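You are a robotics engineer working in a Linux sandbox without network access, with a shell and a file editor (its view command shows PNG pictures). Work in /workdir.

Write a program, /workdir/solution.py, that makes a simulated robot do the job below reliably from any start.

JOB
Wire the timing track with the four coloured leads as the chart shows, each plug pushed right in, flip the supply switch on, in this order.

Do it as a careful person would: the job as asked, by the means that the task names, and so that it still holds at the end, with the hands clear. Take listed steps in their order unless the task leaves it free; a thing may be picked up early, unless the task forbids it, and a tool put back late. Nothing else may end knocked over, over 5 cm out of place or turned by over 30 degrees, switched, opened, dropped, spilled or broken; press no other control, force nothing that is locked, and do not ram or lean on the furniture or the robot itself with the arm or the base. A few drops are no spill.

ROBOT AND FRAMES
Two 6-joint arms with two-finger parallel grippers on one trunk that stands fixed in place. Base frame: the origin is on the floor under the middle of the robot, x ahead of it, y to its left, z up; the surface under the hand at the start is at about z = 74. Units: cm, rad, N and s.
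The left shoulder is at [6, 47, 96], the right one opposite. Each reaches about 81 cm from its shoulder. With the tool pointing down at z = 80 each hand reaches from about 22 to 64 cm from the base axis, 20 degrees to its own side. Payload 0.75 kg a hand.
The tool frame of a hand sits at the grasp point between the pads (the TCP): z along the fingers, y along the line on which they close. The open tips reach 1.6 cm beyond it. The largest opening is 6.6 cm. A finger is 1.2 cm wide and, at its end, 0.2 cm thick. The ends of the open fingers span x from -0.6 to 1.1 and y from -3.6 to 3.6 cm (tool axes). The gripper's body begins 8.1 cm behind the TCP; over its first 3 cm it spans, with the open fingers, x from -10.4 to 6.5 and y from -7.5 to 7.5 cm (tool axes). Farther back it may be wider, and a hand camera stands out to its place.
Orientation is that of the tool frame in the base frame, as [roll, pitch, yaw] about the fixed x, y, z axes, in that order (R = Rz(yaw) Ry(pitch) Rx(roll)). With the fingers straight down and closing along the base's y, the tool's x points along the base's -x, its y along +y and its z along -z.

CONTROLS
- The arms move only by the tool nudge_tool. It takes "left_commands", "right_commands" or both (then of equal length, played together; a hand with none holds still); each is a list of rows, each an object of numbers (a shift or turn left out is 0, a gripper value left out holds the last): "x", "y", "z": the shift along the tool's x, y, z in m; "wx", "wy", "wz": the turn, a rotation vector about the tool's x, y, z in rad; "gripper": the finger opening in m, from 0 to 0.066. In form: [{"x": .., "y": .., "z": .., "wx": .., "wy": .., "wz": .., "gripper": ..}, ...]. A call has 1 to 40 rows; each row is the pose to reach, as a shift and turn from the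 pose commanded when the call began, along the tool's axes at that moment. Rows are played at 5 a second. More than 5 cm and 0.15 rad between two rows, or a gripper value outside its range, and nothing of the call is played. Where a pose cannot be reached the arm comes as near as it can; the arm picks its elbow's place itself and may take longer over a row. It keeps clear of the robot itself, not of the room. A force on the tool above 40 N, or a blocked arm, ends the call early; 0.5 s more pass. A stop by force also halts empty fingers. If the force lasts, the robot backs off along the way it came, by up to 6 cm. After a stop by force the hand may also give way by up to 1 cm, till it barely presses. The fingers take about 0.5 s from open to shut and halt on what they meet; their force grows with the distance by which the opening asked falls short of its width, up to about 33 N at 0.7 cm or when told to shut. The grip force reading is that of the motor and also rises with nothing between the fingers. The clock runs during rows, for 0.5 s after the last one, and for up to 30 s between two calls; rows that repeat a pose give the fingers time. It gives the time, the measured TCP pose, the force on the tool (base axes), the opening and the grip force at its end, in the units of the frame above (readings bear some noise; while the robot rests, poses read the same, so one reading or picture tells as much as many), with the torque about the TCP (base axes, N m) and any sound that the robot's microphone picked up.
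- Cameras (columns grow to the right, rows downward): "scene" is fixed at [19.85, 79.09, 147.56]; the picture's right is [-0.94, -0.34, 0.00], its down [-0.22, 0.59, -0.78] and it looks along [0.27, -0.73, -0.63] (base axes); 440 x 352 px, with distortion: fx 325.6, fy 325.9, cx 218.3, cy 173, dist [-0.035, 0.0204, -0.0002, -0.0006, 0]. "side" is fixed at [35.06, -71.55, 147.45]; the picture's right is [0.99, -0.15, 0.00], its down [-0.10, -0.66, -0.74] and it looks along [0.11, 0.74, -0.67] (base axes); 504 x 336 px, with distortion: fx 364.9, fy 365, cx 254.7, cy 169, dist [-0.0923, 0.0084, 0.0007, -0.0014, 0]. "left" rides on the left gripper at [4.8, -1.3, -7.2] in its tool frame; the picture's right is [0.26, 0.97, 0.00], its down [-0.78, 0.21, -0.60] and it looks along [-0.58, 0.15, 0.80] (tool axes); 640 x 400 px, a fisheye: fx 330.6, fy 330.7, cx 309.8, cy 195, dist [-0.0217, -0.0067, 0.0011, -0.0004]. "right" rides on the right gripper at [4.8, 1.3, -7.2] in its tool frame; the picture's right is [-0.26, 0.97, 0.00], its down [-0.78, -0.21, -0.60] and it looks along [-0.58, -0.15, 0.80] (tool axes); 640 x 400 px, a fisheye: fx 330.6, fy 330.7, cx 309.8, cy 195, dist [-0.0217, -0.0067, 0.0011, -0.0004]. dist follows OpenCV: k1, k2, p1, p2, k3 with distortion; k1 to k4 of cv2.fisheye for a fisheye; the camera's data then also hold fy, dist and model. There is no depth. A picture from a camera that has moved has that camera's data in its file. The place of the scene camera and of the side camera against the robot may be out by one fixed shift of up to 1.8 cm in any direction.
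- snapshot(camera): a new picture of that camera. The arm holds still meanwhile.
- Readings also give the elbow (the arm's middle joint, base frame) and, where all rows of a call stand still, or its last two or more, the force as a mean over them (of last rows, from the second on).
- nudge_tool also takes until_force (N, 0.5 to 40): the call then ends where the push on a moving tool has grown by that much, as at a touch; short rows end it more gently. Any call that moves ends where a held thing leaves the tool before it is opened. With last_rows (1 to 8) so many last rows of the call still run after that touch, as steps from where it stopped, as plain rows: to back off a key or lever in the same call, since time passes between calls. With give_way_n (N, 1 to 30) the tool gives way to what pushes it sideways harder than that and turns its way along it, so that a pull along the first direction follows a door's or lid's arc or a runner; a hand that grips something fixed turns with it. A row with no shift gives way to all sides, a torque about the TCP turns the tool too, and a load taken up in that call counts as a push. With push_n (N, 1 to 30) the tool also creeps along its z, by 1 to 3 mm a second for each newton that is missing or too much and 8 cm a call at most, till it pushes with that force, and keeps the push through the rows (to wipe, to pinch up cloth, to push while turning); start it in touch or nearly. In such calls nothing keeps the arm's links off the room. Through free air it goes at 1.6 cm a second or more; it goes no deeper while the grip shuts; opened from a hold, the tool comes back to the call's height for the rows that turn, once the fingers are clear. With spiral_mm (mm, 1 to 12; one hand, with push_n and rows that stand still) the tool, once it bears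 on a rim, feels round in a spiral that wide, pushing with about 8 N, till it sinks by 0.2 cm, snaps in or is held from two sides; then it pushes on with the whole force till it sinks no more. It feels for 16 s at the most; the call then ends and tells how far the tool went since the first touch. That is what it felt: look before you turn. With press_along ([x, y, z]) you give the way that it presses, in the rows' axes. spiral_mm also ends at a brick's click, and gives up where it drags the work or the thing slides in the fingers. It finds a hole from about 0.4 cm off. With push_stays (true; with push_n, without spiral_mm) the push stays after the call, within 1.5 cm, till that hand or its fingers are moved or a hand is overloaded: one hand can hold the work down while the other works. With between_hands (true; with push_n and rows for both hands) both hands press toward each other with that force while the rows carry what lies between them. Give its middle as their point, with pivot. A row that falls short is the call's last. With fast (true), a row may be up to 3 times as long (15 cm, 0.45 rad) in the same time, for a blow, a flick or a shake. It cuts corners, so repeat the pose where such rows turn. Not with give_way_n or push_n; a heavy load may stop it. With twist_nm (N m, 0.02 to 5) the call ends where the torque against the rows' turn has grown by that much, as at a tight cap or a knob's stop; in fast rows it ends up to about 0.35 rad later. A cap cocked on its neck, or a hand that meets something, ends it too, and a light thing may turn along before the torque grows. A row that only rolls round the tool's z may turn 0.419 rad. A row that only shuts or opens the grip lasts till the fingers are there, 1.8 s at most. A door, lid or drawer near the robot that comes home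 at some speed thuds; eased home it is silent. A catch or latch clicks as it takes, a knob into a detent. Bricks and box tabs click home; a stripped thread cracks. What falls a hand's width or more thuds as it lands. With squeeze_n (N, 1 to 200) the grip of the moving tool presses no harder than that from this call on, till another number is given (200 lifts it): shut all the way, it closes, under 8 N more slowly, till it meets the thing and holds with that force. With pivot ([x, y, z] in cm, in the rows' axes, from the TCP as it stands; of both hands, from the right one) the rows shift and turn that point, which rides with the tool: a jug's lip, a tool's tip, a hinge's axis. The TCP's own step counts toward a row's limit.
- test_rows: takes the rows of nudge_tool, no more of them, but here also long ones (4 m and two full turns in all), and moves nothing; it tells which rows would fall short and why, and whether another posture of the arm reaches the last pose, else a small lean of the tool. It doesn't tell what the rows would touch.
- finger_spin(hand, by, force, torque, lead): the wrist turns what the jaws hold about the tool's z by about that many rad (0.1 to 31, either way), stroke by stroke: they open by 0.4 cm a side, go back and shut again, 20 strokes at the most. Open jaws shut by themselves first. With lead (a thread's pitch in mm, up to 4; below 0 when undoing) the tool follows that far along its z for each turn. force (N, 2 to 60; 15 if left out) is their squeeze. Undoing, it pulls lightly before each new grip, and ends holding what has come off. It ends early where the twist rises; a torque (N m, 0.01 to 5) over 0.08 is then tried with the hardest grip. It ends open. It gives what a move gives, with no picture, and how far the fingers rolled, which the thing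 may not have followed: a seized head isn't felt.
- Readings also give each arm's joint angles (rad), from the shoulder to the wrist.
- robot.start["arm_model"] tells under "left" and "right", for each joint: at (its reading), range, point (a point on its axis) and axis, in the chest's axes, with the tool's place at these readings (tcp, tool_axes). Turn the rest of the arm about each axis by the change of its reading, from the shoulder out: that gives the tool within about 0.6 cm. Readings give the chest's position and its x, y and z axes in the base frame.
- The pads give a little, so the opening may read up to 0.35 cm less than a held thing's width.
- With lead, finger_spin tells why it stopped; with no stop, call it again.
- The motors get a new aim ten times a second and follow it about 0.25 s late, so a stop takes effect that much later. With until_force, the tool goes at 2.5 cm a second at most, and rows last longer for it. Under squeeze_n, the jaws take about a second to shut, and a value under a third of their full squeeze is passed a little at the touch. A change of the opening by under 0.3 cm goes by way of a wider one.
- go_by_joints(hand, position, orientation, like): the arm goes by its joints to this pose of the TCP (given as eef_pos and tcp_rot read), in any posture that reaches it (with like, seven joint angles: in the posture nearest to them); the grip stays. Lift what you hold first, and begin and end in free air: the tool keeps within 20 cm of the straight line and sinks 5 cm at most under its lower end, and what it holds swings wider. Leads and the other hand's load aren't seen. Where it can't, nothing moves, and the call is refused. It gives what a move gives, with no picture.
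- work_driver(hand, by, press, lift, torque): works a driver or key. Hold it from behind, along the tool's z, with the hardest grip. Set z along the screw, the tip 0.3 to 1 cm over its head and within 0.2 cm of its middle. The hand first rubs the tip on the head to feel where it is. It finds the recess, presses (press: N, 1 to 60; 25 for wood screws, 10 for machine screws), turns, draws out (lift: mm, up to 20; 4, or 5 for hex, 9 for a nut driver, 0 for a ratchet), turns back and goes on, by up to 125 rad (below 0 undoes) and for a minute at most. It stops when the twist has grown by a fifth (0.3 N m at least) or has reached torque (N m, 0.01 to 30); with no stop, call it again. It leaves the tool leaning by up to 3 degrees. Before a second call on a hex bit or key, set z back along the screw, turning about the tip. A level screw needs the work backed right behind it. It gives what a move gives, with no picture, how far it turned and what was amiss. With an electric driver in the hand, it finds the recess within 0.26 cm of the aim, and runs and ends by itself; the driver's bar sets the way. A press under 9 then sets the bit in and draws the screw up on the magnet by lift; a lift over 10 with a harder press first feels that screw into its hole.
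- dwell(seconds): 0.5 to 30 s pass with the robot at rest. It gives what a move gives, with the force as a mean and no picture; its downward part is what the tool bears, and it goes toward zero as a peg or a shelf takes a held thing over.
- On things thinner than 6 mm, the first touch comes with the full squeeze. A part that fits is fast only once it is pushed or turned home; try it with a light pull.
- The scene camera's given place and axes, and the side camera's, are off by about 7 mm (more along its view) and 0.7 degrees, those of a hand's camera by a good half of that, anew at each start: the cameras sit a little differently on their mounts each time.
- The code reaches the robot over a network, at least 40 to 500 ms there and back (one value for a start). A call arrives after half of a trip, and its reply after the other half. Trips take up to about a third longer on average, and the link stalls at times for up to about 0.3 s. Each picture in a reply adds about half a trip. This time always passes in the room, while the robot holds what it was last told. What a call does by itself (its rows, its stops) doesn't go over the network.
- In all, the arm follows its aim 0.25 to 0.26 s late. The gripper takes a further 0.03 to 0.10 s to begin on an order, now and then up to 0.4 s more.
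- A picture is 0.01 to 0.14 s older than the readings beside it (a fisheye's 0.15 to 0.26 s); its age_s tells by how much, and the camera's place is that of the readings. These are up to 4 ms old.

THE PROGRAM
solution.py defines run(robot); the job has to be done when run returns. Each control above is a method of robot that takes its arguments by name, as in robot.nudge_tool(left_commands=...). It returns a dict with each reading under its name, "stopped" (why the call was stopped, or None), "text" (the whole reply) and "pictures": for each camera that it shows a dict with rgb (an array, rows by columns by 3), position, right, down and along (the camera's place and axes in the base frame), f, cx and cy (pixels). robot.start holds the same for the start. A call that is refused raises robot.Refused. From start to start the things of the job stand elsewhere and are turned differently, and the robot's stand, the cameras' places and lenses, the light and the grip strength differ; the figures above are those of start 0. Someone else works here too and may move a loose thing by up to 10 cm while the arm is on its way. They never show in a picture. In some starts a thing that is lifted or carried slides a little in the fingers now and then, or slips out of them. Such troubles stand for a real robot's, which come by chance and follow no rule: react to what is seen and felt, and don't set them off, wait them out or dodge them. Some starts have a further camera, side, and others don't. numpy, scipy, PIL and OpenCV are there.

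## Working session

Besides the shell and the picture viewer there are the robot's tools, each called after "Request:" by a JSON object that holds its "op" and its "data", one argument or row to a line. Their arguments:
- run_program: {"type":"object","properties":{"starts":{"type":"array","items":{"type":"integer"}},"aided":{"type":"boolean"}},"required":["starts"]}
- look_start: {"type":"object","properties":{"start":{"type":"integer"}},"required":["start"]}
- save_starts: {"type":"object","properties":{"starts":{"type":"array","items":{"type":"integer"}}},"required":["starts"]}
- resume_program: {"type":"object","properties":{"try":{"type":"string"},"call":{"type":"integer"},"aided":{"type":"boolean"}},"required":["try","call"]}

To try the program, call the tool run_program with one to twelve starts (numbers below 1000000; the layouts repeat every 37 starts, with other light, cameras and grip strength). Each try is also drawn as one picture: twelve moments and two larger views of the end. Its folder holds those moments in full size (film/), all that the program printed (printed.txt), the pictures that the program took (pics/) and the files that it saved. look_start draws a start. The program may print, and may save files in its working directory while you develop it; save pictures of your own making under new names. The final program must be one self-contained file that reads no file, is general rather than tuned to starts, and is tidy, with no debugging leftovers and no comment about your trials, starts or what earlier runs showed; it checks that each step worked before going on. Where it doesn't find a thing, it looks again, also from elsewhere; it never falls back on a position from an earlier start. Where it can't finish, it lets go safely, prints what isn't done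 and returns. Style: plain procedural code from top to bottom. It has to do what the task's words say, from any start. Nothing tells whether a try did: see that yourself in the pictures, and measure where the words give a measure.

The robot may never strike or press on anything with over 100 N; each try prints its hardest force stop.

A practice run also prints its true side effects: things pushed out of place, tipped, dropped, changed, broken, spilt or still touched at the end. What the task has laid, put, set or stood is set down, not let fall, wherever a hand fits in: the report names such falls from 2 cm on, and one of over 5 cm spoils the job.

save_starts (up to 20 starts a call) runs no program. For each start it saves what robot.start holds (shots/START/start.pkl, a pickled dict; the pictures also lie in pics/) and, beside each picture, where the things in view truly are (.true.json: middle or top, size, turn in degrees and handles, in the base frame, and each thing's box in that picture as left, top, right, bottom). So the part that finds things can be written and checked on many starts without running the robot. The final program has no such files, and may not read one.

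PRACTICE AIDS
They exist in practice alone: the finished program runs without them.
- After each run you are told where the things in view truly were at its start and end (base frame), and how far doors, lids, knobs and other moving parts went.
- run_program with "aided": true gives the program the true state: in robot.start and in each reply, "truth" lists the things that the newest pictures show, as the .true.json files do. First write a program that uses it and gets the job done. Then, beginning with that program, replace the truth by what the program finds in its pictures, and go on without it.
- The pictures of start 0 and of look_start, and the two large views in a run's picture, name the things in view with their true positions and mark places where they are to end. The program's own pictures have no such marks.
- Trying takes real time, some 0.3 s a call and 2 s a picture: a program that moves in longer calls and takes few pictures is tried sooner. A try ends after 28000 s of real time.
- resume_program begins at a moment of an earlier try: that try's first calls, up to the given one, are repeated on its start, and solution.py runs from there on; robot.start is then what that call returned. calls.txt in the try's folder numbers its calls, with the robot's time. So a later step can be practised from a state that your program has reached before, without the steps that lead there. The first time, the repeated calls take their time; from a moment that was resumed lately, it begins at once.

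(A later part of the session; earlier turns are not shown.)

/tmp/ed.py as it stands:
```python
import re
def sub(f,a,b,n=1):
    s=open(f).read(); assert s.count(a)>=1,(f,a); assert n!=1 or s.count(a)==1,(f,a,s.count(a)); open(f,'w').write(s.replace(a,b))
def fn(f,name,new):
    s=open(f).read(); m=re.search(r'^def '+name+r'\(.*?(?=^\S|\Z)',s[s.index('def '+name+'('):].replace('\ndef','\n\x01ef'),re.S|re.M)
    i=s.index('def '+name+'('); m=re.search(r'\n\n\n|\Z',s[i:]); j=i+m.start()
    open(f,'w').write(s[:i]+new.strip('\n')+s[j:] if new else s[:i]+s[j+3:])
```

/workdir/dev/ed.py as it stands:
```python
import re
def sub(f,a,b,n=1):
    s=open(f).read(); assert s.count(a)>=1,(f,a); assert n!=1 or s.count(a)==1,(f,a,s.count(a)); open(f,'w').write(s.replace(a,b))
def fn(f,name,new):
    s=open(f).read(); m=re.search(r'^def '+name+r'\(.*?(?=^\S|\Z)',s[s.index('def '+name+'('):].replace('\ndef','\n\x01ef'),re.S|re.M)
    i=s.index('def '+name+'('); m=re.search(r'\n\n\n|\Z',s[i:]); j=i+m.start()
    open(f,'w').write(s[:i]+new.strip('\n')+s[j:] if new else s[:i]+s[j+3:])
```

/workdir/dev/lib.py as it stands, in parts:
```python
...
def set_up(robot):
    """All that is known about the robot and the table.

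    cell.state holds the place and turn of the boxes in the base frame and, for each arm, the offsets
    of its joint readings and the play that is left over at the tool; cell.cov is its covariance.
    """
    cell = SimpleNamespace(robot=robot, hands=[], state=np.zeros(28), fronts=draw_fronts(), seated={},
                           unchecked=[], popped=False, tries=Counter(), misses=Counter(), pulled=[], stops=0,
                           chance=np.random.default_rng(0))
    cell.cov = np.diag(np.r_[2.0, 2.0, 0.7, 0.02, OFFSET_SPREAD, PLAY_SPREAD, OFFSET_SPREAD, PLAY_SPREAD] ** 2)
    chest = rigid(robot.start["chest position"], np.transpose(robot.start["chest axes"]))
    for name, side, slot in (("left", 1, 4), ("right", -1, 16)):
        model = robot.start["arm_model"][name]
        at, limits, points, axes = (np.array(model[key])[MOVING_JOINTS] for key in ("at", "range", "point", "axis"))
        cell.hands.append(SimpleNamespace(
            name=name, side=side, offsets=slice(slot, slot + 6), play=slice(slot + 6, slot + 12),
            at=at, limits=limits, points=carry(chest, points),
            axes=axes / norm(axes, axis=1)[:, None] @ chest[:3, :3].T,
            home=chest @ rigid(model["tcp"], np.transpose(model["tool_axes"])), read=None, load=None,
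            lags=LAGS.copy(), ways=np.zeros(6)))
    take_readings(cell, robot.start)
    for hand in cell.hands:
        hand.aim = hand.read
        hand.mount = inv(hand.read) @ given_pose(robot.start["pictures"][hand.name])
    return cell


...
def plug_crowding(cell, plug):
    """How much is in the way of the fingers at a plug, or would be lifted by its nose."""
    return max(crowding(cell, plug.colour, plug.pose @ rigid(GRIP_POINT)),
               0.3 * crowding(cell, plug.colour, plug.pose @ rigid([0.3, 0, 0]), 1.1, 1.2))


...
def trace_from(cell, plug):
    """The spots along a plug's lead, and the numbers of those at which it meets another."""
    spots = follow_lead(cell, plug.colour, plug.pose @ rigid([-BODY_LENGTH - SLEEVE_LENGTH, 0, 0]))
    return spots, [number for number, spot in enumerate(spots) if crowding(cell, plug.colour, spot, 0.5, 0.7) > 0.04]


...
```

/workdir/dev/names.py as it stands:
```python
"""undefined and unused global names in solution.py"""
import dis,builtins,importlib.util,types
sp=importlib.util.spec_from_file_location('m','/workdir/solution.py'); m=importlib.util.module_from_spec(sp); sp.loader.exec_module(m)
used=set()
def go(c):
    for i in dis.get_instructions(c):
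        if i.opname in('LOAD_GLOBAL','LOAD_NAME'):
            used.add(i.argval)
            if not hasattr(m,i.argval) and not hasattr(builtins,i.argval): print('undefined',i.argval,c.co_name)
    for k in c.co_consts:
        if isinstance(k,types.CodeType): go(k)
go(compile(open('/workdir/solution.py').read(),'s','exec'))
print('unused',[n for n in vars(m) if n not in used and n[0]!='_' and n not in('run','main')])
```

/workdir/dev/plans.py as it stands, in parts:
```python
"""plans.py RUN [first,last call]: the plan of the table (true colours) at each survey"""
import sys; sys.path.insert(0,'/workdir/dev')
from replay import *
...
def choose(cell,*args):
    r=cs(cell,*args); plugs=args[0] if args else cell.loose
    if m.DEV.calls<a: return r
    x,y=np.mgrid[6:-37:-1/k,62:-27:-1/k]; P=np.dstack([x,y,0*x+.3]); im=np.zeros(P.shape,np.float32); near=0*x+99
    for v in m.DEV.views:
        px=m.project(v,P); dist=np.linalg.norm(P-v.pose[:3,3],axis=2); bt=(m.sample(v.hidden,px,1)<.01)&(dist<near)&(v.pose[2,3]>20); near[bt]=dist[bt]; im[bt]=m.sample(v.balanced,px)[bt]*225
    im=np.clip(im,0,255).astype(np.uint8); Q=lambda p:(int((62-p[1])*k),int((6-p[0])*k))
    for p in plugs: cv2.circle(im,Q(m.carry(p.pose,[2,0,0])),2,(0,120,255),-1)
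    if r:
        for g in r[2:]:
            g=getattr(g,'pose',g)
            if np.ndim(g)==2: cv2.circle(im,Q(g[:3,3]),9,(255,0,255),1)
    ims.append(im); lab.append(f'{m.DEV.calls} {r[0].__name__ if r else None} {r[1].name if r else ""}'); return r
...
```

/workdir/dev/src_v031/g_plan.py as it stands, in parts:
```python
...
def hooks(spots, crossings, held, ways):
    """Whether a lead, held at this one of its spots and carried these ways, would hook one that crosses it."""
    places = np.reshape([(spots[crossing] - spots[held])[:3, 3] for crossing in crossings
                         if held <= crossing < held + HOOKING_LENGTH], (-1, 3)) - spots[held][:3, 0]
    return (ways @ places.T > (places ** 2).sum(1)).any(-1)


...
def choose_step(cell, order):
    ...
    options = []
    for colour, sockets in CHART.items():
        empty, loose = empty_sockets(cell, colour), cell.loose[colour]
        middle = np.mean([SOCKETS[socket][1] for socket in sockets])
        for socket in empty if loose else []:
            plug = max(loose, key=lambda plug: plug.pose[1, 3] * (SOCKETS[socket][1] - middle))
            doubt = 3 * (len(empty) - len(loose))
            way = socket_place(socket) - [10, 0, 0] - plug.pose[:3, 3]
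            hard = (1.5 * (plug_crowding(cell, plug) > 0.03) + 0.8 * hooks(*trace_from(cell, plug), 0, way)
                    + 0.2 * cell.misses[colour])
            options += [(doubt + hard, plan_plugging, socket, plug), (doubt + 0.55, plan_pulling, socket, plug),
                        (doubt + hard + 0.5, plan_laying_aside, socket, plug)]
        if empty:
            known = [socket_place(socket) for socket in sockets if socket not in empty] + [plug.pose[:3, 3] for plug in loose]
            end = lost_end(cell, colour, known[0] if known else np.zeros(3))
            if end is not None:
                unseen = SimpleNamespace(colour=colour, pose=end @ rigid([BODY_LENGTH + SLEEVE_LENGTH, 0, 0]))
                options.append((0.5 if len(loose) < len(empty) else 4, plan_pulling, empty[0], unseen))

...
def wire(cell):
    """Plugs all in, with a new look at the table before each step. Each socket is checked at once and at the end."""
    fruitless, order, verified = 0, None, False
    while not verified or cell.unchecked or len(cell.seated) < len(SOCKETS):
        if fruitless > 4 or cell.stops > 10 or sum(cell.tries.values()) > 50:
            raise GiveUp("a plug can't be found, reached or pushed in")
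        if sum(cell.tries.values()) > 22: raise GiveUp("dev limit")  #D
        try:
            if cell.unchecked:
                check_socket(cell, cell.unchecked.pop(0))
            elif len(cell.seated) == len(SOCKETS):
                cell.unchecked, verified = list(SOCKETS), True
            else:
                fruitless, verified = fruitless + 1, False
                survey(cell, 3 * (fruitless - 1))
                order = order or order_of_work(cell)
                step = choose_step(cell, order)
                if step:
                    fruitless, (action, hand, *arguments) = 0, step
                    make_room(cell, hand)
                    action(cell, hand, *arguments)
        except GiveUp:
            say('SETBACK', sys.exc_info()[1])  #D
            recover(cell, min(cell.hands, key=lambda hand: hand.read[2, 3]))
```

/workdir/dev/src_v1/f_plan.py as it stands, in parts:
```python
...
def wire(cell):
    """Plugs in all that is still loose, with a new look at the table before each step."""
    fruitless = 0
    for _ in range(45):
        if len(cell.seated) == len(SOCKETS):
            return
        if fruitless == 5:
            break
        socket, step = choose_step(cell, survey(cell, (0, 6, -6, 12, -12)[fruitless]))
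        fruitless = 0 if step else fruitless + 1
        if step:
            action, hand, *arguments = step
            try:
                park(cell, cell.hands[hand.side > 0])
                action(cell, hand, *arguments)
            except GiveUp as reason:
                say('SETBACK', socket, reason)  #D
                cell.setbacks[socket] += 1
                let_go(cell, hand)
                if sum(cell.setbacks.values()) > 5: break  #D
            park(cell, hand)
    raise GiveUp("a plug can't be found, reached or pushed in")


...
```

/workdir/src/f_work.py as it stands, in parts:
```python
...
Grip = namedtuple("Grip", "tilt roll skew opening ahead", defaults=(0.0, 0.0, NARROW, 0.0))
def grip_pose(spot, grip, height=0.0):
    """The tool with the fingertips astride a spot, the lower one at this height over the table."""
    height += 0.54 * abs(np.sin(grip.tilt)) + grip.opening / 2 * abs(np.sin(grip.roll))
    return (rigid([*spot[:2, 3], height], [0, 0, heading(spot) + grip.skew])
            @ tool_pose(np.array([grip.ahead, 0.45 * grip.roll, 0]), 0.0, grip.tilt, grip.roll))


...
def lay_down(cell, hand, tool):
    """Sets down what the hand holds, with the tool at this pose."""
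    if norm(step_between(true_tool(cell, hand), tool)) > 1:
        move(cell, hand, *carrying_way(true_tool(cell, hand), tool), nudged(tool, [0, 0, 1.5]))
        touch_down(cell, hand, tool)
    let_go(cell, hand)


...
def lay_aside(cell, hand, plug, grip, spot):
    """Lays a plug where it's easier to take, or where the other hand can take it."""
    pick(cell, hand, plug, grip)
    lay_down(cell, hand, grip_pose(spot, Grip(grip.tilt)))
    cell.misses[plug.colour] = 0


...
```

View /workdir/view/b.png

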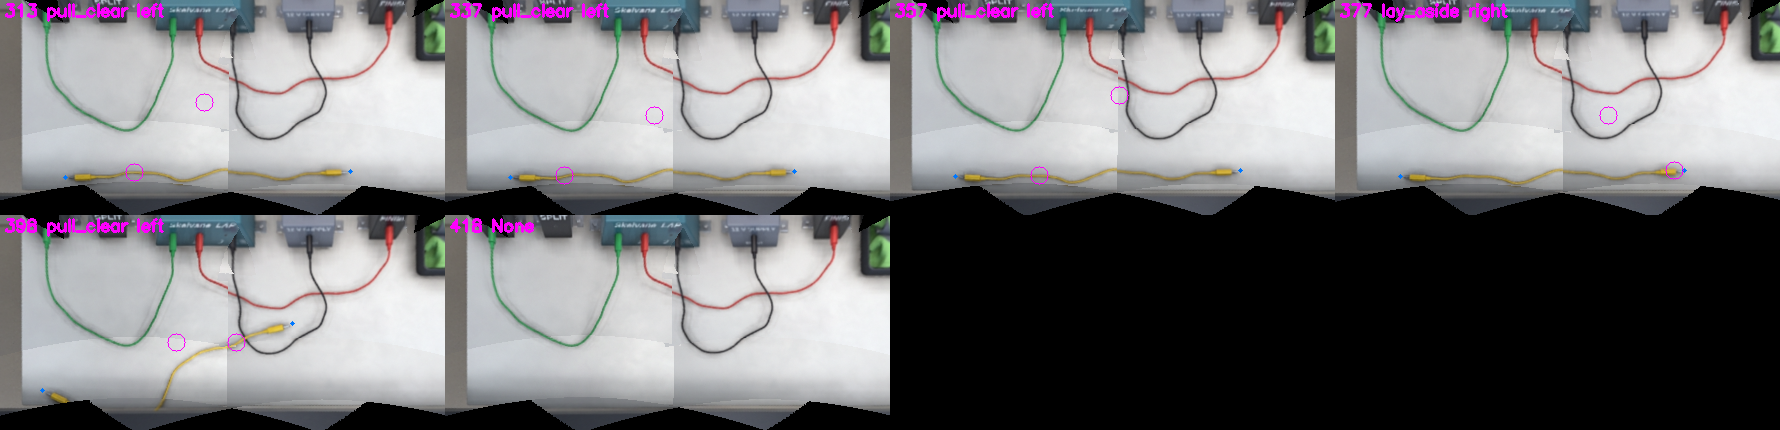

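```bash
cd /workdir/src; python3 - <<'E'
import sys; sys.path.insert(0,'/workdir/dev')
from ed import *
sub('f_work.py','''    lay_down(cell, hand, grip_pose(spot, Grip(grip.tilt)))
    cell.misses[plug.colour] = 0
''','''    lay_down(cell, hand, grip_pose(spot, Grip(grip.tilt)))
    cell.misses[plug.colour], cell.on_top = 0, plug.colour
''')
sub('g_plan.py','''            hard = (1.5 * (plug_crowding(cell, plug) > 0.03) + 0.8 * hooks(*trace_from(cell, plug), 0, way)
                    + 0.2 * cell.misses[colour])
''','''            hard = (1.5 * (plug_crowding(cell, plug) > 0.03) + 0.2 * cell.misses[colour]
                    + 0.8 * (colour != cell.on_top and hooks(*trace_from(cell, plug), 0, way)))
''')
sub('g_plan.py','''                    fruitless, (action, hand, *arguments) = 0, step
''','''                    action, hand, *arguments = step
                    fruitless, cell.on_top = 0, None
''')
sub('a_model.py','''                           chance=np''','''                           on_top=None, chance=np''')
sub('../dev/plans.py','for p in plugs:','for p in sum(cell.loose.values(),[]):')
E
cd ..; dev/build.sh; sed -i 's/cell,plugs,order/cell,order/g' dev/plans.py; grep -n choose dev/plans.py
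```

```text
7:cs=m.choose_step; k=float(os.environ.get('K',5))
8:def choose(cell,*args):
21:m.choose_step=choose; os.chdir('/tmp')Traceback (most recent call last):
  File "<stdin>", line 17, in <module>
  File "/workdir/dev/ed.py", line 3, in sub
    s=open(f).read(); assert s.count(a)>=1,(f,a); assert n!=1 or s.count(a)==1,(f,a,s.count(a)); open(f,'w').write(s.replace(a,b))
                             ^^^^^^^^^^^^^
AssertionError: ('a_model.py', '                           chance=np')
```

Request:
{"op": "run_program", "data": {
  "starts": [185,186,189,191,194,195,197,198,199,201,202,203]
}}

```text
start 185: the program ran to its end; ended at 34 s after 22 calls; force stops 0; side effects: none; picture: runs/032_start185/film.png
truly, at the start (base frame, cm): yellow lead middle [30.1, -3.3, 74.2]; yellow plug middle [29.0, 21.9, 74.6], turned 3.0 degrees; yellow plug middle [31.3, -28.5, 74.6], turned 3.0 degrees; black lead middle [34.3, 14.4, 74.2]; black plug middle [32.6, 39.4, 74.6], turned 4.0 degrees; black plug middle [36.1, -10.6, 74.6], turned 4.0 degrees; red lead middle [48.9, 1.6, 74.2]; red plug middle [48.8, 26.9, 74.6], turned 0.0 degrees; red plug middle [49.0, -23.6, 74.6], turned 0.0 degrees; green lead middle [43.0, 11.1, 74.2]; green plug middle [39.8, 36.2, 74.6], turned 7.0 degrees; green plug middle [46.2, -13.9, 74.6], turned 7.0 degrees; supply switch middle [59.1, -13.0, 81.5], turned to -12.0 degrees (shut -12.0, open 12.0)
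truly, at the end (base frame, cm): yellow lead middle [30.1, -3.3, 74.2]; yellow plug middle [29.0, 21.9, 74.6], turned 3.0 degrees; yellow plug middle [31.3, -28.5, 74.6], turned 3.0 degrees; black lead middle [34.3, 14.4, 74.2]; black plug middle [32.6, 39.4, 74.6], turned 4.0 degrees; black plug middle [36.1, -10.6, 74.6], turned 4.0 degrees; red lead middle [48.9, 1.6, 74.2]; red plug middle [48.8, 26.9, 74.6], turned 0.0 degrees; red plug middle [49.0, -23.6, 74.6], turned 0.0 degrees; green lead middle [43.0, 11.1, 74.2]; green plug middle [39.8, 36.2, 74.6], turned 7.0 degrees; green plug middle [46.2, -13.9, 74.6], turned 7.0 degrees; supply switch middle [59.1, -13.0, 81.5], turned to -12.0 degrees (shut -12.0, open 12.0)
truly, parts that move: supply switch turns from -12 (shut) to 12 (open) degrees: -12 at the start, -12 to -12 on the way, -12 at the end
Traceback (most recent call last):
  File "solution.py", line 1729, in run
    try: (globals().get('main') or inner)(Recorder(robot))
         ~~~~~~~~~~~~~~~~~~~~~~~~~~~~~~~~^^^^^^^^^^^^^^^^^
  File "solution.py", line 1686, in run
    wire(cell)
    ~~~~^^^^^^
  File "solution.py", line 1638, in wire
    step = choose_step(cell, order)
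  File "solution.py", line 1599, in choose_step
    + 0.8 * (colour != cell.on_top and hooks(*trace_from(cell, plug), 0, way)))
                       ^^^^^^^^^^^
AttributeError: 'types.SimpleNamespace' object has no attribute 'on_top'

start 186: the program ran to its end; ended at 28 s after 22 calls; force stops 0; side effects: none; picture: runs/032_start186/film.png
truly, at the start (base frame, cm): yellow lead middle [26.1, -4.7, 74.2]; yellow plug middle [27.1, 20.5, 74.6], turned -2.0 degrees; yellow plug middle [25.1, -29.9, 74.6], turned -2.0 degrees; black lead middle [31.6, 13.7, 74.2]; black plug middle [34.4, 38.6, 74.6], turned -6.0 degrees; black plug middle [28.8, -11.2, 74.6], turned -6.0 degrees; red lead middle [36.6, -4.7, 74.2]; red plug middle [36.0, 20.5, 74.6], turned 1.0 degrees; red plug middle [37.2, -29.9, 74.6], turned 1.0 degrees; green lead middle [41.6, 12.4, 74.2]; green plug middle [40.8, 37.6, 74.6], turned 2.0 degrees; green plug middle [42.4, -12.9, 74.6], turned 2.0 degrees; supply switch middle [54.1, -13.0, 81.5], turned to -12.0 degrees (shut -12.0, open 12.0)
truly, at the end (base frame, cm): yellow lead middle [26.1, -4.7, 74.2]; yellow plug middle [27.1, 20.5, 74.6], turned -2.0 degrees; yellow plug middle [25.1, -29.9, 74.6], turned -2.0 degrees; black lead middle [31.6, 13.7, 74.2]; black plug middle [34.4, 38.6, 74.6], turned -6.0 degrees; black plug middle [28.8, -11.2, 74.6], turned -6.0 degrees; red lead middle [36.6, -4.7, 74.2]; red plug middle [36.0, 20.5, 74.6], turned 1.0 degrees; red plug middle [37.2, -29.9, 74.6], turned 1.0 degrees; green lead middle [41.6, 12.4, 74.2]; green plug middle [40.8, 37.6, 74.6], turned 2.0 degrees; green plug middle [42.4, -12.9, 74.6], turned 2.0 degrees; supply switch middle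 [54.1, -13.0, 81.5], turned to -12.0 degrees (shut -12.0, open 12.0)
truly, parts that move: supply switch turns from -12 (shut) to 12 (open) degrees: -12 at the start, -12 to -12 on the way, -12 at the end
Traceback (most recent call last):
  File "solution.py", line 1729, in run
    try: (globals().get('main') or inner)(Recorder(robot))
         ~~~~~~~~~~~~~~~~~~~~~~~~~~~~~~~~^^^^^^^^^^^^^^^^^
  File "solution.py", line 1686, in run
    wire(cell)
    ~~~~^^^^^^
  File "solution.py", line 1638, in wire
    step = choose_step(cell, order)
  File "solution.py", line 1599, in choose_step
    + 0.8 * (colour != cell.on_top and hooks(*trace_from(cell, plug), 0, way)))
                       ^^^^^^^^^^^
AttributeError: 'types.SimpleNamespace' object has no attribute 'on_top'

start 189: the program ran to its end; ended at 39 s after 24 calls; force stops 0; side effects: none; picture: runs/032_start189/film.png
truly, at the start (base frame, cm): yellow lead middle [28.3, 4.9, 74.2]; yellow plug middle [30.8, 30.1, 74.6], turned -6.0 degrees; yellow plug middle [25.8, -20.2, 74.6], turned -6.0 degrees; black lead middle [34.9, 13.1, 74.2]; black plug middle [35.8, 38.1, 74.6], turned -2.0 degrees; black plug middle [33.9, -11.9, 74.6], turned -2.0 degrees; red lead middle [44.5, 11.1, 74.2]; red plug middle [48.4, 36.0, 74.6], turned -9.0 degrees; red plug middle [40.6, -13.9, 74.6], turned -9.0 degrees; green lead middle [49.2, 13.5, 74.2]; green plug middle [53.1, 38.4, 74.6], turned -9.0 degrees; green plug middle [45.3, -11.5, 74.6], turned -9.0 degrees; supply switch middle [59.1, -8.0, 81.5], turned to -12.0 degrees (shut -12.0, open 12.0)
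truly, at the end (base frame, cm): yellow lead middle [28.3, 4.9, 74.2]; yellow plug middle [30.8, 30.1, 74.6], turned -6.0 degrees; yellow plug middle [25.8, -20.2, 74.6], turned -6.0 degrees; black lead middle [34.9, 13.1, 74.2]; black plug middle [35.8, 38.1, 74.6], turned -2.0 degrees; black plug middle [33.9, -11.9, 74.6], turned -2.0 degrees; red lead middle [44.5, 11.1, 74.2]; red plug middle [48.4, 36.0, 74.6], turned -9.0 degrees; red plug middle [40.6, -13.9, 74.6], turned -9.0 degrees; green lead middle [49.2, 13.5, 74.2]; green plug middle [53.1, 38.4, 74.6], turned -9.0 degrees; green plug middle [45.3, -11.5, 74.6], turned -9.0 degrees; supply switch middle [59.1, -8.0, 81.5], turned to -12.0 degrees (shut -12.0, open 12.0)
truly, parts that move: supply switch turns from -12 (shut) to 12 (open) degrees: -12 at the start, -12 to -12 on the way, -12 at the end
Traceback (most recent call last):
  File "solution.py", line 1729, in run
    try: (globals().get('main') or inner)(Recorder(robot))
         ~~~~~~~~~~~~~~~~~~~~~~~~~~~~~~~~^^^^^^^^^^^^^^^^^
  File "solution.py", line 1686, in run
    wire(cell)
    ~~~~^^^^^^
  File "solution.py", line 1638, in wire
    step = choose_step(cell, order)
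  File "solution.py", line 1599, in choose_step
    + 0.8 * (colour != cell.on_top and hooks(*trace_from(cell, plug), 0, way)))
                       ^^^^^^^^^^^
AttributeError: 'types.SimpleNamespace' object has no attribute 'on_top'

start 191: the program ran to its end; ended at 27 s after 22 calls; force stops 0; side effects: none; picture: runs/032_start191/film.png
truly, at the start (base frame, cm): yellow lead middle [30.7, -14.8, 74.2]; yellow plug middle [27.0, 10.2, 74.6], turned 8.0 degrees; yellow plug middle [34.4, -39.8, 74.6], turned 8.0 degrees; black lead middle [34.6, 5.1, 74.2]; black plug middle [33.7, 30.1, 74.6], turned 2.0 degrees; black plug middle [35.5, -19.9, 74.6], turned 2.0 degrees; red lead middle [40.2, -3.6, 74.2]; red plug middle [44.9, 21.2, 74.6], turned -11.0 degrees; red plug middle [35.5, -28.5, 74.6], turned -11.0 degrees; green lead middle [47.2, -13.9, 74.2]; green plug middle [46.4, 11.4, 74.6], turned -2.0 degrees; green plug middle [49.7, -39.0, 74.6], turned 7.0 degrees; supply switch middle [54.1, -23.0, 81.5], turned to -12.0 degrees (shut -12.0, open 12.0); playmat middle [53.5, -53.3, 76.0], its own corners [[46.8, -44.4, 74.5], [45.1, -61.7, 74.5], [57.9, -59.3, 74.5], [58.8, -44.4, 74.5]], 27% lying open
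truly, at the end (base frame, cm): yellow lead middle [30.7, -14.8, 74.2]; yellow plug middle [27.0, 10.2, 74.6], turned 8.0 degrees; yellow plug middle [34.4, -39.8, 74.6], turned 8.0 degrees; black lead middle [34.6, 5.1, 74.2]; black plug middle [33.7, 30.1, 74.6], turned 2.0 degrees; black plug middle [35.5, -19.9, 74.6], turned 2.0 degrees; red lead middle [40.2, -3.6, 74.2]; red plug middle [44.9, 21.2, 74.6], turned -11.0 degrees; red plug middle [35.5, -28.5, 74.6], turned -11.0 degrees; green lead middle [47.2, -13.9, 74.2]; green plug middle [46.4, 11.4, 74.6], turned -2.0 degrees; green plug middle [49.7, -39.0, 74.6], turned 7.0 degrees; supply switch middle [54.1, -23.0, 81.5], turned to -12.0 degrees (shut -12.0, open 12.0)
truly, parts that move: supply switch turns from -12 (shut) to 12 (open) degrees: -12 at the start, -12 to -12 on the way, -12 at the end
Traceback (most recent call last):
  File "solution.py", line 1729, in run
    try: (globals().get('main') or inner)(Recorder(robot))
         ~~~~~~~~~~~~~~~~~~~~~~~~~~~~~~~~^^^^^^^^^^^^^^^^^
  File "solution.py", line 1686, in run
    wire(cell)
    ~~~~^^^^^^
  File "solution.py", line 1638, in wire
    step = choose_step(cell, order)
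  File "solution.py", line 1599, in choose_step
    + 0.8 * (colour != cell.on_top and hooks(*trace_from(cell, plug), 0, way)))
                       ^^^^^^^^^^^
AttributeError: 'types.SimpleNamespace' object has no attribute 'on_top'

start 194: the program ran to its end; ended at 34 s after 26 calls; force stops 0; side effects: none; picture: runs/032_start194/film.png
truly, at the start (base frame, cm): yellow lead middle [29.2, -0.2, 74.2]; yellow plug middle [27.9, 25.1, 74.6], turned 3.0 degrees; yellow plug middle [30.6, -25.4, 74.6], turned 3.0 degrees; black lead middle [32.2, 11.5, 74.2]; black plug middle [28.2, 36.2, 74.6], turned 9.0 degrees; black plug middle [36.2, -13.2, 74.6], turned 9.0 degrees; red lead middle [41.3, -1.1, 74.2]; red plug middle [39.9, 24.1, 74.6], turned 3.0 degrees; red plug middle [42.6, -26.3, 74.6], turned 3.0 degrees; green lead middle [51.3, 12.1, 74.2]; green plug middle [54.0, 37.2, 74.6], turned -6.0 degrees; green plug middle [48.6, -13.0, 74.6], turned -6.0 degrees; supply switch middle [59.1, -13.0, 81.5], turned to -12.0 degrees (shut -12.0, open 12.0)
truly, at the end (base frame, cm): yellow lead middle [29.2, -0.2, 74.2]; yellow plug middle [27.9, 25.1, 74.6], turned 3.0 degrees; yellow plug middle [30.6, -25.4, 74.6], turned 3.0 degrees; black lead middle [32.2, 11.5, 74.2]; black plug middle [28.2, 36.2, 74.6], turned 9.0 degrees; black plug middle [36.2, -13.2, 74.6], turned 9.0 degrees; red lead middle [41.3, -1.1, 74.2]; red plug middle [39.9, 24.1, 74.6], turned 3.0 degrees; red plug middle [42.6, -26.3, 74.6], turned 3.0 degrees; green lead middle [51.3, 12.1, 74.2]; green plug middle [54.0, 37.2, 74.6], turned -6.0 degrees; green plug middle [48.6, -13.0, 74.6], turned -6.0 degrees; supply switch middle [59.1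, -13.0, 81.5], turned to -12.0 degrees (shut -12.0, open 12.0)
truly, parts that move: supply switch turns from -12 (shut) to 12 (open) degrees: -12 at the start, -12 to -12 on the way, -12 at the end
Traceback (most recent call last):
  File "solution.py", line 1729, in run
    try: (globals().get('main') or inner)(Recorder(robot))
         ~~~~~~~~~~~~~~~~~~~~~~~~~~~~~~~~^^^^^^^^^^^^^^^^^
  File "solution.py", line 1686, in run
    wire(cell)
    ~~~~^^^^^^
  File "solution.py", line 1638, in wire
    step = choose_step(cell, order)
  File "solution.py", line 1599, in choose_step
    + 0.8 * (colour != cell.on_top and hooks(*trace_from(cell, plug), 0, way)))
                       ^^^^^^^^^^^
AttributeError: 'types.SimpleNamespace' object has no attribute 'on_top'

start 195: the program ran to its end; ended at 29 s after 22 calls; force stops 0; side effects: none; picture: runs/032_start195/film.png
truly, at the start (base frame, cm): yellow lead middle [29.0, 4.7, 74.2]; yellow plug middle [28.6, 29.9, 74.6], turned 1.0 degrees; yellow plug middle [29.5, -20.6, 74.6], turned 1.0 degrees; black lead middle [36.4, 14.5, 74.3]; black plug middle [30.9, 38.9, 74.6], turned 11.0 degrees; black plug middle [41.1, -10.1, 74.6], turned 12.0 degrees; red lead middle [36.8, 2.9, 74.2]; red plug middle [39.7, 28.0, 74.6], turned -6.0 degrees; red plug middle [33.9, -22.2, 74.6], turned -7.0 degrees; green lead middle [49.2, 13.0, 74.2]; green plug middle [53.0, 38.0, 74.6], turned -9.0 degrees; green plug middle [45.4, -12.0, 74.6], turned -9.0 degrees; supply switch middle [59.1, -13.0, 81.5], turned to -12.0 degrees (shut -12.0, open 12.0)
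truly, at the end (base frame, cm): yellow lead middle [29.0, 4.7, 74.2]; yellow plug middle [28.6, 29.9, 74.6], turned 1.0 degrees; yellow plug middle [29.5, -20.6, 74.6], turned 1.0 degrees; black lead middle [36.4, 14.5, 74.3]; black plug middle [30.9, 38.9, 74.6], turned 11.0 degrees; black plug middle [41.1, -10.1, 74.6], turned 12.0 degrees; red lead middle [36.8, 2.9, 74.2]; red plug middle [39.7, 28.0, 74.6], turned -6.0 degrees; red plug middle [33.9, -22.2, 74.6], turned -7.0 degrees; green lead middle [49.2, 13.0, 74.2]; green plug middle [53.0, 38.0, 74.6], turned -9.0 degrees; green plug middle [45.4, -12.0, 74.6], turned -9.0 degrees; supply switch middle [59.1, -13.0, 81.5], turned to -12.0 degrees (shut -12.0, open 12.0)
truly, parts that move: supply switch turns from -12 (shut) to 12 (open) degrees: -12 at the start, -12 to -12 on the way, -12 at the end
Traceback (most recent call last):
  File "solution.py", line 1729, in run
    try: (globals().get('main') or inner)(Recorder(robot))
         ~~~~~~~~~~~~~~~~~~~~~~~~~~~~~~~~^^^^^^^^^^^^^^^^^
  File "solution.py", line 1686, in run
    wire(cell)
    ~~~~^^^^^^
  File "solution.py", line 1638, in wire
    step = choose_step(cell, order)
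  File "solution.py", line 1599, in choose_step
    + 0.8 * (colour != cell.on_top and hooks(*trace_from(cell, plug), 0, way)))
                       ^^^^^^^^^^^
AttributeError: 'types.SimpleNamespace' object has no attribute 'on_top'

start 197: the program ran to its end; ended at 28 s after 22 calls; force stops 0; side effects: none; picture: runs/032_start197/film.png
truly, at the start (base frame, cm): yellow lead middle [32.7, -5.0, 74.7]; yellow plug middle [32.2, 20.1, 74.6], turned -172.0 degrees; yellow plug middle [30.5, -30.0, 74.6], turned -8.0 degrees; black lead middle [30.2, 4.1, 74.2]; black plug middle [33.6, 28.7, 74.6], turned -7.0 degrees; black plug middle [26.6, -20.4, 74.6], turned -8.0 degrees; red lead middle [45.5, -3.8, 74.2]; red plug middle [41.3, 21.0, 74.6], turned 9.0 degrees; red plug middle [49.0, -28.8, 74.6], turned 3.0 degrees; green lead middle [50.8, -1.0, 74.3]; green plug middle [54.1, 23.5, 74.6], turned -2.0 degrees; green plug middle [42.3, -24.1, 74.6], turned -16.0 degrees; supply switch middle [59.1, -13.0, 81.5], turned to -12.0 degrees (shut -12.0, open 12.0)
truly, at the end (base frame, cm): yellow lead middle [32.7, -5.0, 74.7]; yellow plug middle [32.2, 20.1, 74.6], turned -172.0 degrees; yellow plug middle [30.5, -30.0, 74.6], turned -8.0 degrees; black lead middle [30.2, 4.1, 74.2]; black plug middle [33.6, 28.7, 74.6], turned -7.0 degrees; black plug middle [26.6, -20.4, 74.6], turned -8.0 degrees; red lead middle [45.5, -3.8, 74.2]; red plug middle [41.3, 21.0, 74.6], turned 9.0 degrees; red plug middle [49.0, -28.8, 74.6], turned 3.0 degrees; green lead middle [50.8, -1.0, 74.3]; green plug middle [54.1, 23.5, 74.6], turned -2.0 degrees; green plug middle [42.3, -24.1, 74.6], turned -16.0 degrees; supply switch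 middle [59.1, -13.0, 81.5], turned to -12.0 degrees (shut -12.0, open 12.0)
truly, parts that move: supply switch turns from -12 (shut) to 12 (open) degrees: -12 at the start, -12 to -12 on the way, -12 at the end
Traceback (most recent call last):
  File "solution.py", line 1729, in run
    try: (globals().get('main') or inner)(Recorder(robot))
         ~~~~~~~~~~~~~~~~~~~~~~~~~~~~~~~~^^^^^^^^^^^^^^^^^
  File "solution.py", line 1686, in run
    wire(cell)
    ~~~~^^^^^^
  File "solution.py", line 1638, in wire
    step = choose_step(cell, order)
  File "solution.py", line 1599, in choose_step
    + 0.8 * (colour != cell.on_top and hooks(*trace_from(cell, plug), 0, way)))
                       ^^^^^^^^^^^
AttributeError: 'types.SimpleNamespace' object has no attribute 'on_top'

start 198: the program ran to its end; ended at 32 s after 24 calls; force stops 0; side effects: none; picture: runs/032_start198/film.png
truly, at the start (base frame, cm): yellow lead middle [27.9, 8.7, 74.2]; yellow plug middle [28.7, 33.9, 74.6], turned -2.0 degrees; yellow plug middle [27.1, -16.6, 74.6], turned -2.0 degrees; black lead middle [34.9, 12.7, 74.2]; black plug middle [38.9, 37.4, 74.6], turned -9.0 degrees; black plug middle [30.9, -12.0, 74.6], turned -9.0 degrees; red lead middle [36.5, -8.4, 74.2]; red plug middle [38.9, 16.7, 74.6], turned -5.0 degrees; red plug middle [34.1, -33.6, 74.6], turned -5.0 degrees; green lead middle [48.1, 12.5, 74.2]; green plug middle [45.2, 37.6, 74.6], turned 6.0 degrees; green plug middle [50.9, -12.6, 74.6], turned 6.0 degrees; supply switch middle [59.1, -13.0, 81.5], turned to -12.0 degrees (shut -12.0, open 12.0)
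truly, at the end (base frame, cm): yellow lead middle [27.9, 8.7, 74.2]; yellow plug middle [28.7, 33.9, 74.6], turned -2.0 degrees; yellow plug middle [27.1, -16.6, 74.6], turned -2.0 degrees; black lead middle [34.9, 12.7, 74.2]; black plug middle [38.9, 37.4, 74.6], turned -9.0 degrees; black plug middle [30.9, -12.0, 74.6], turned -9.0 degrees; red lead middle [36.5, -8.4, 74.2]; red plug middle [38.9, 16.7, 74.6], turned -5.0 degrees; red plug middle [34.1, -33.6, 74.6], turned -5.0 degrees; green lead middle [48.1, 12.5, 74.2]; green plug middle [45.2, 37.6, 74.6], turned 6.0 degrees; green plug middle [50.9, -12.6, 74.6], turned 6.0 degrees; supply switch middle [59.1, -13.0, 81.5], turned to -12.0 degrees (shut -12.0, open 12.0)
truly, parts that move: supply switch turns from -12 (shut) to 12 (open) degrees: -12 at the start, -12 to -12 on the way, -12 at the end
Traceback (most recent call last):
  File "solution.py", line 1729, in run
    try: (globals().get('main') or inner)(Recorder(robot))
         ~~~~~~~~~~~~~~~~~~~~~~~~~~~~~~~~^^^^^^^^^^^^^^^^^
  File "solution.py", line 1686, in run
    wire(cell)
    ~~~~^^^^^^
  File "solution.py", line 1638, in wire
    step = choose_step(cell, order)
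  File "solution.py", line 1599, in choose_step
    + 0.8 * (colour != cell.on_top and hooks(*trace_from(cell, plug), 0, way)))
                       ^^^^^^^^^^^
AttributeError: 'types.SimpleNamespace' object has no attribute 'on_top'

start 199: the program ran to its end; ended at 40 s after 24 calls; force stops 0; side effects: none; picture: runs/032_start199/film.png
truly, at the start (base frame, cm): yellow lead middle [29.3, 1.5, 74.2]; yellow plug middle [28.7, 26.7, 74.6], turned 2.0 degrees; yellow plug middle [30.0, -23.8, 74.6], turned 2.0 degrees; black lead middle [35.0, 13.6, 74.2]; black plug middle [34.2, 38.6, 74.6], turned 2.0 degrees; black plug middle [35.8, -11.4, 74.6], turned 2.0 degrees; red lead middle [44.7, 3.7, 74.2]; red plug middle [50.1, 28.3, 74.6], turned -12.0 degrees; red plug middle [39.3, -21.0, 74.6], turned -12.0 degrees; green lead middle [46.2, 13.8, 74.3]; green plug middle [41.4, 38.5, 74.6], turned 11.0 degrees; green plug middle [51.2, -11.0, 74.6], turned 11.0 degrees; supply switch middle [59.1, -8.0, 81.5], turned to -12.0 degrees (shut -12.0, open 12.0)
truly, at the end (base frame, cm): yellow lead middle [29.3, 1.5, 74.2]; yellow plug middle [28.7, 26.7, 74.6], turned 2.0 degrees; yellow plug middle [30.0, -23.8, 74.6], turned 2.0 degrees; black lead middle [35.0, 13.6, 74.2]; black plug middle [34.2, 38.6, 74.6], turned 2.0 degrees; black plug middle [35.8, -11.4, 74.6], turned 2.0 degrees; red lead middle [44.7, 3.7, 74.2]; red plug middle [50.1, 28.3, 74.6], turned -12.0 degrees; red plug middle [39.3, -21.0, 74.6], turned -12.0 degrees; green lead middle [46.2, 13.8, 74.3]; green plug middle [41.4, 38.5, 74.6], turned 11.0 degrees; green plug middle [51.2, -11.0, 74.6], turned 11.0 degrees; supply switch middle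 [59.1, -8.0, 81.5], turned to -12.0 degrees (shut -12.0, open 12.0)
truly, parts that move: supply switch turns from -12 (shut) to 12 (open) degrees: -12 at the start, -12 to -12 on the way, -12 at the end
Traceback (most recent call last):
  File "solution.py", line 1729, in run
    try: (globals().get('main') or inner)(Recorder(robot))
         ~~~~~~~~~~~~~~~~~~~~~~~~~~~~~~~~^^^^^^^^^^^^^^^^^
  File "solution.py", line 1686, in run
    wire(cell)
    ~~~~^^^^^^
  File "solution.py", line 1638, in wire
    step = choose_step(cell, order)
  File "solution.py", line 1599, in choose_step
    + 0.8 * (colour != cell.on_top and hooks(*trace_from(cell, plug), 0, way)))
                       ^^^^^^^^^^^
AttributeError: 'types.SimpleNamespace' object has no attribute 'on_top'

start 201: the program ran to its end; ended at 36 s after 28 calls; force stops 0; side effects: none; picture: runs/032_start201/film.png
truly, at the start (base frame, cm): yellow lead middle [25.1, 6.4, 74.2]; yellow plug middle [24.2, 31.6, 74.6], turned 2.0 degrees; yellow plug middle [26.1, -18.8, 74.6], turned 2.0 degrees; black lead middle [31.1, 15.1, 74.2]; black plug middle [35.4, 39.7, 74.6], turned -10.0 degrees; black plug middle [26.9, -9.6, 74.6], turned -10.0 degrees; red lead middle [38.1, -3.0, 74.2]; red plug middle [36.3, 22.2, 74.6], turned 4.0 degrees; red plug middle [39.9, -28.1, 74.6], turned 4.0 degrees; green lead middle [44.8, 14.2, 74.2]; green plug middle [47.5, 39.3, 74.6], turned -6.0 degrees; green plug middle [42.1, -10.9, 74.6], turned -6.0 degrees; supply switch middle [54.1, -13.0, 81.5], turned to -12.0 degrees (shut -12.0, open 12.0)
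truly, at the end (base frame, cm): yellow lead middle [25.1, 6.4, 74.2]; yellow plug middle [24.2, 31.6, 74.6], turned 2.0 degrees; yellow plug middle [26.1, -18.8, 74.6], turned 2.0 degrees; black lead middle [31.1, 15.1, 74.2]; black plug middle [35.4, 39.7, 74.6], turned -10.0 degrees; black plug middle [26.9, -9.6, 74.6], turned -10.0 degrees; red lead middle [38.1, -3.0, 74.2]; red plug middle [36.3, 22.2, 74.6], turned 4.0 degrees; red plug middle [39.9, -28.1, 74.6], turned 4.0 degrees; green lead middle [44.8, 14.2, 74.2]; green plug middle [47.5, 39.3, 74.6], turned -6.0 degrees; green plug middle [42.1, -10.9, 74.6], turned -6.0 degrees; supply switch middle [54.1, -13.0, 81.5], turned to -12.0 degrees (shut -12.0, open 12.0)
truly, parts that move: supply switch turns from -12 (shut) to 12 (open) degrees: -12 at the start, -12 to -12 on the way, -12 at the end
Traceback (most recent call last):
  File "solution.py", line 1729, in run
    try: (globals().get('main') or inner)(Recorder(robot))
         ~~~~~~~~~~~~~~~~~~~~~~~~~~~~~~~~^^^^^^^^^^^^^^^^^
  File "solution.py", line 1686, in run
    wire(cell)
    ~~~~^^^^^^
  File "solution.py", line 1638, in wire
    step = choose_step(cell, order)
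  File "solution.py", line 1599, in choose_step
    + 0.8 * (colour != cell.on_top and hooks(*trace_from(cell, plug), 0, way)))
                       ^^^^^^^^^^^
AttributeError: 'types.SimpleNamespace' object has no attribute 'on_top'

start 202: the program ran to its end; ended at 27 s after 22 calls; force stops 0; side effects: none; picture: runs/032_start202/film.png
truly, at the start (base frame, cm): yellow lead middle [29.7, -3.7, 74.2]; yellow plug middle [26.1, 21.3, 74.6], turned 8.0 degrees; yellow plug middle [33.4, -28.7, 74.6], turned 8.0 degrees; black lead middle [34.8, 6.5, 74.2]; black plug middle [34.3, 31.5, 74.6], turned 1.0 degrees; black plug middle [35.4, -18.5, 74.6], turned 1.0 degrees; red lead middle [50.3, 13.6, 74.3]; red plug middle [54.7, 38.3, 74.6], turned -11.0 degrees; red plug middle [46.1, -10.9, 74.6], turned 0.0 degrees; green lead middle [47.4, 8.6, 74.2]; green plug middle [42.6, 33.3, 74.6], turned 11.0 degrees; green plug middle [52.4, -16.2, 74.6], turned 10.0 degrees; supply switch middle [59.1, -13.0, 81.5], turned to -12.0 degrees (shut -12.0, open 12.0)
truly, at the end (base frame, cm): yellow lead middle [29.7, -3.7, 74.2]; yellow plug middle [26.1, 21.3, 74.6], turned 8.0 degrees; yellow plug middle [33.4, -28.7, 74.6], turned 8.0 degrees; black lead middle [34.8, 6.5, 74.2]; black plug middle [34.3, 31.5, 74.6], turned 1.0 degrees; black plug middle [35.4, -18.5, 74.6], turned 1.0 degrees; red lead middle [50.3, 13.6, 74.3]; red plug middle [54.7, 38.3, 74.6], turned -11.0 degrees; red plug middle [46.1, -10.9, 74.6], turned 0.0 degrees; green lead middle [47.4, 8.6, 74.2]; green plug middle [42.6, 33.3, 74.6], turned 11.0 degrees; green plug middle [52.4, -16.2, 74.6], turned 10.0 degrees; supply switch middle [59.1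, -13.0, 81.5], turned to -12.0 degrees (shut -12.0, open 12.0)
truly, parts that move: supply switch turns from -12 (shut) to 12 (open) degrees: -12 at the start, -12 to -12 on the way, -12 at the end
Traceback (most recent call last):
  File "solution.py", line 1729, in run
    try: (globals().get('main') or inner)(Recorder(robot))
         ~~~~~~~~~~~~~~~~~~~~~~~~~~~~~~~~^^^^^^^^^^^^^^^^^
  File "solution.py", line 1686, in run
    wire(cell)
    ~~~~^^^^^^
  File "solution.py", line 1638, in wire
    step = choose_step(cell, order)
  File "solution.py", line 1599, in choose_step
    + 0.8 * (colour != cell.on_top and hooks(*trace_from(cell, plug), 0, way)))
                       ^^^^^^^^^^^
AttributeError: 'types.SimpleNamespace' object has no attribute 'on_top'

start 203: the program ran to its end; ended at 30 s after 22 calls; force stops 0; side effects: none; picture: runs/032_start203/film.png
truly, at the start (base frame, cm): yellow lead middle [25.9, -7.6, 74.2]; yellow plug middle [25.0, 17.7, 74.6], turned 2.0 degrees; yellow plug middle [26.8, -32.8, 74.6], turned 2.0 degrees; black lead middle [34.9, 12.7, 74.2]; black plug middle [33.5, 37.7, 74.6], turned 3.0 degrees; black plug middle [36.3, -12.2, 74.6], turned 3.0 degrees; red lead middle [41.7, -2.3, 74.2]; red plug middle [42.7, 22.9, 74.6], turned -4.0 degrees; red plug middle [40.9, -27.4, 74.6], turned -2.0 degrees; green lead middle [46.6, 12.2, 74.2]; green plug middle [46.2, 37.3, 74.6], turned -5.0 degrees; green plug middle [45.9, -12.8, 74.6], turned -9.0 degrees; supply switch middle [54.1, -13.0, 81.5], turned to -12.0 degrees (shut -12.0, open 12.0); playmat middle [53.5, -43.3, 76.0], its own corners [[46.8, -34.4, 74.5], [45.1, -51.7, 74.5], [57.9, -49.3, 74.5], [58.8, -34.4, 74.5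]], 27% lying open
truly, at the end (base frame, cm): yellow lead middle [25.9, -7.6, 74.2]; yellow plug middle [25.0, 17.7, 74.6], turned 2.0 degrees; yellow plug middle [26.8, -32.8, 74.6], turned 2.0 degrees; black lead middle [34.9, 12.7, 74.2]; black plug middle [33.5, 37.7, 74.6], turned 3.0 degrees; black plug middle [36.3, -12.2, 74.6], turned 3.0 degrees; red lead middle [41.7, -2.3, 74.2]; red plug middle [42.7, 22.9, 74.6], turned -4.0 degrees; red plug middle [40.9, -27.4, 74.6], turned -2.0 degrees; green lead middle [46.6, 12.2, 74.2]; green plug middle [46.2, 37.3, 74.6], turned -5.0 degrees; green plug middle [45.9, -12.8, 74.6], turned -9.0 degrees; supply switch middle [54.1, -13.0, 81.5], turned to -12.0 degrees (shut -12.0, open 12.0)
truly, parts that move: supply switch turns from -12 (shut) to 12 (open) degrees: -12 at the start, -12 to -12 on the way, -12 at the end
Traceback (most recent call last):
  File "solution.py", line 1729, in run
    try: (globals().get('main') or inner)(Recorder(robot))
         ~~~~~~~~~~~~~~~~~~~~~~~~~~~~~~~~^^^^^^^^^^^^^^^^^
  File "solution.py", line 1686, in run
    wire(cell)
    ~~~~^^^^^^
  File "solution.py", line 1638, in wire
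    step = choose_step(cell, order)
  File "solution.py", line 1599, in choose_step
    + 0.8 * (colour != cell.on_top and hooks(*trace_from(cell, plug), 0, way)))
                       ^^^^^^^^^^^
AttributeError: 'types.SimpleNamespace' object has no attribute 'on_top'
```

```bash
cd /workdir; dev/ss 032
```

```text
== 032_start185 
    AttributeError: 'types.SimpleNamespace' object has no attribute 'on_top'
 22 END real 27 cpu 3 sim 33.90
== 032_start186 
    AttributeError: 'types.SimpleNamespace' object has no attribute 'on_top'
 22 END real 22 cpu 3 sim 28.10
== 032_start189 
    AttributeError: 'types.SimpleNamespace' object has no attribute 'on_top'
 24 END real 29 cpu 3 sim 38.70
== 032_start191 
    AttributeError: 'types.SimpleNamespace' object has no attribute 'on_top'
 22 END real 21 cpu 3 sim 26.80
== 032_start194 
    AttributeError: 'types.SimpleNamespace' object has no attribute 'on_top'
 26 END real 25 cpu 3 sim 33.40
== 032_start195 
    AttributeError: 'types.SimpleNamespace' object has no attribute 'on_top'
 22 END real 25 cpu 3 sim 29.00
== 032_start197 
    AttributeError: 'types.SimpleNamespace' object has no attribute 'on_top'
 22 END real 23 cpu 3 sim 28.20
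== 032_start198 
    AttributeError: 'types.SimpleNamespace' object has no attribute 'on_top'
 24 END real 23 cpu 3 sim 31.50
== 032_start199 
    AttributeError: 'types.SimpleNamespace' object has no attribute 'on_top'
 24 END real 26 cpu 3 sim 38.90
== 032_start201 
    AttributeError: 'types.SimpleNamespace' object has no attribute 'on_top'
 28 END real 25 cpu 3 sim 35.60
== 032_start202 
    AttributeError: 'types.SimpleNamespace' object has no attribute 'on_top'
 22 END real 21 cpu 3 sim 27.30
== 032_start203 
    AttributeError: 'types.SimpleNamespace' object has no attribute 'on_top'
 22 END real 25 cpu 3 sim 30.10
```

```bash
cd /workdir/src; python3 - <<'E'
import sys; sys.path.insert(0,'/workdir/dev')
from ed import *
sub('a_model.py','''chance=np.random''','''on_top=None, chance=np.random''')
sub('../dev/plans.py','for p in plugs:','for p in sum(cell.loose.values(),[]):')
E
grep -n -B2 on_top a_model.py; cd ..; dev/build.sh; cd dev; python3 loose.py 031_start150 | grep -E 'STEP|Err' | sed -E 's/ +/ /g' | cut -c1-60
```

```text
Traceback (most recent call last):
  File "<stdin>", line 3, in <module>
  File "/workdir/dev/ed.py", line 3, in sub
    s=open(f).read(); assert s.count(a)>=1,(f,a); assert n!=1 or s.count(a)==1,(f,a,s.count(a)); open(f,'w').write(s.replace(a,b))
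                             ^^^^^^^^^^^^^
AssertionError: ('a_model.py', 'chance=np.random')
Traceback (most recent call last):
  File "/workdir/dev/loose.py", line 28, in <module>
    print(i,*[f'{p.colour[0]}{p.pose[:2,3].round(0)}{plug_crowding(cell,p):.2f}' for p in plugs]); choose_step(cell,order); print('   t %.1f %.1f'%(t1-t,time.time()-t1))
                                                                                                   ~~~~~~~~~~~^^^^^^^^^^^^
  File "/workdir/dev/lib.py", line 1599, in choose_step
    + 0.8 * (colour != cell.on_top and hooks(*trace_from(cell, plug), 0, way)))
                       ^^^^^^^^^^^
AttributeError: 'types.SimpleNamespace' object has no attribute 'on_top'
```

```bash
cd /workdir/src; python3 - <<'E'
import sys; sys.path.insert(0,'/workdir/dev')
from ed import *
sub('b_arm.py','''chance=np.random''','''on_top=None, chance=np.random''')
sub('../dev/plans.py','for p in plugs:','for p in sum(cell.loose.values(),[]):')
E
grep -n -B2 on_top b_arm.py; cd ..; dev/build.sh; cd dev; python3 loose.py 031_start150 | grep -E 'STEP|Err' | sed -E 's/ +/ /g' | cut -c1-60; python3 names.py; python3 -m pyflakes ../solution.py 2>&1 | head
```

```text
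16-    cell = SimpleNamespace(robot=robot, hands=[], state=np.zeros(28), fronts=draw_fronts(), seated={},
17-                           unchecked=[], popped=False, tries=Counter(), misses=Counter(), pulled=[], stops=0,
18:                           on_top=None, chance=np.random.default_rng(0))
 22 STEP START plug_in left [0.35 0. 0. 2.7 0. ] START -0.0
 50 STEP FINISH plug_in right [0.35 0. 0. 2.7 0. ] FINISH 0.
 80 STEP 1 plug_in left [0.35 0. 0. 2.7 0. ] 1 -0.0
109 STEP 2 plug_in left [0.35 0. 0. 2.7 0. ] 2 -0.0
146 STEP DC OUT plug_in right [0.35 0. 0. 2.7 0. ] DC OUT 0.
198 STEP DC IN plug_in left [0.35 0. 0. 2.7 0. ] DC IN -0.27
226 STEP SPLIT plug_in left [0.35 0.4 0. 2.3 0. ] SPLIT -0.0
259 STEP 3 lay_aside right [ 0.35 -0.3 0. 2.3 0. ] [-15. 4.9
280 STEP 3 pull_clear left [-19.2 15.05 0.2 ] ypr [-68.5 0. 
302 STEP 3 pull_clear left [-20.41 20.46 0.2 ] ypr [-52.3 0.
328 STEP 3 plug_in left [0.35 0. 0. 2.7 0. ] 3 -0.0
unused []
python3.13: No module named pyflakes
```

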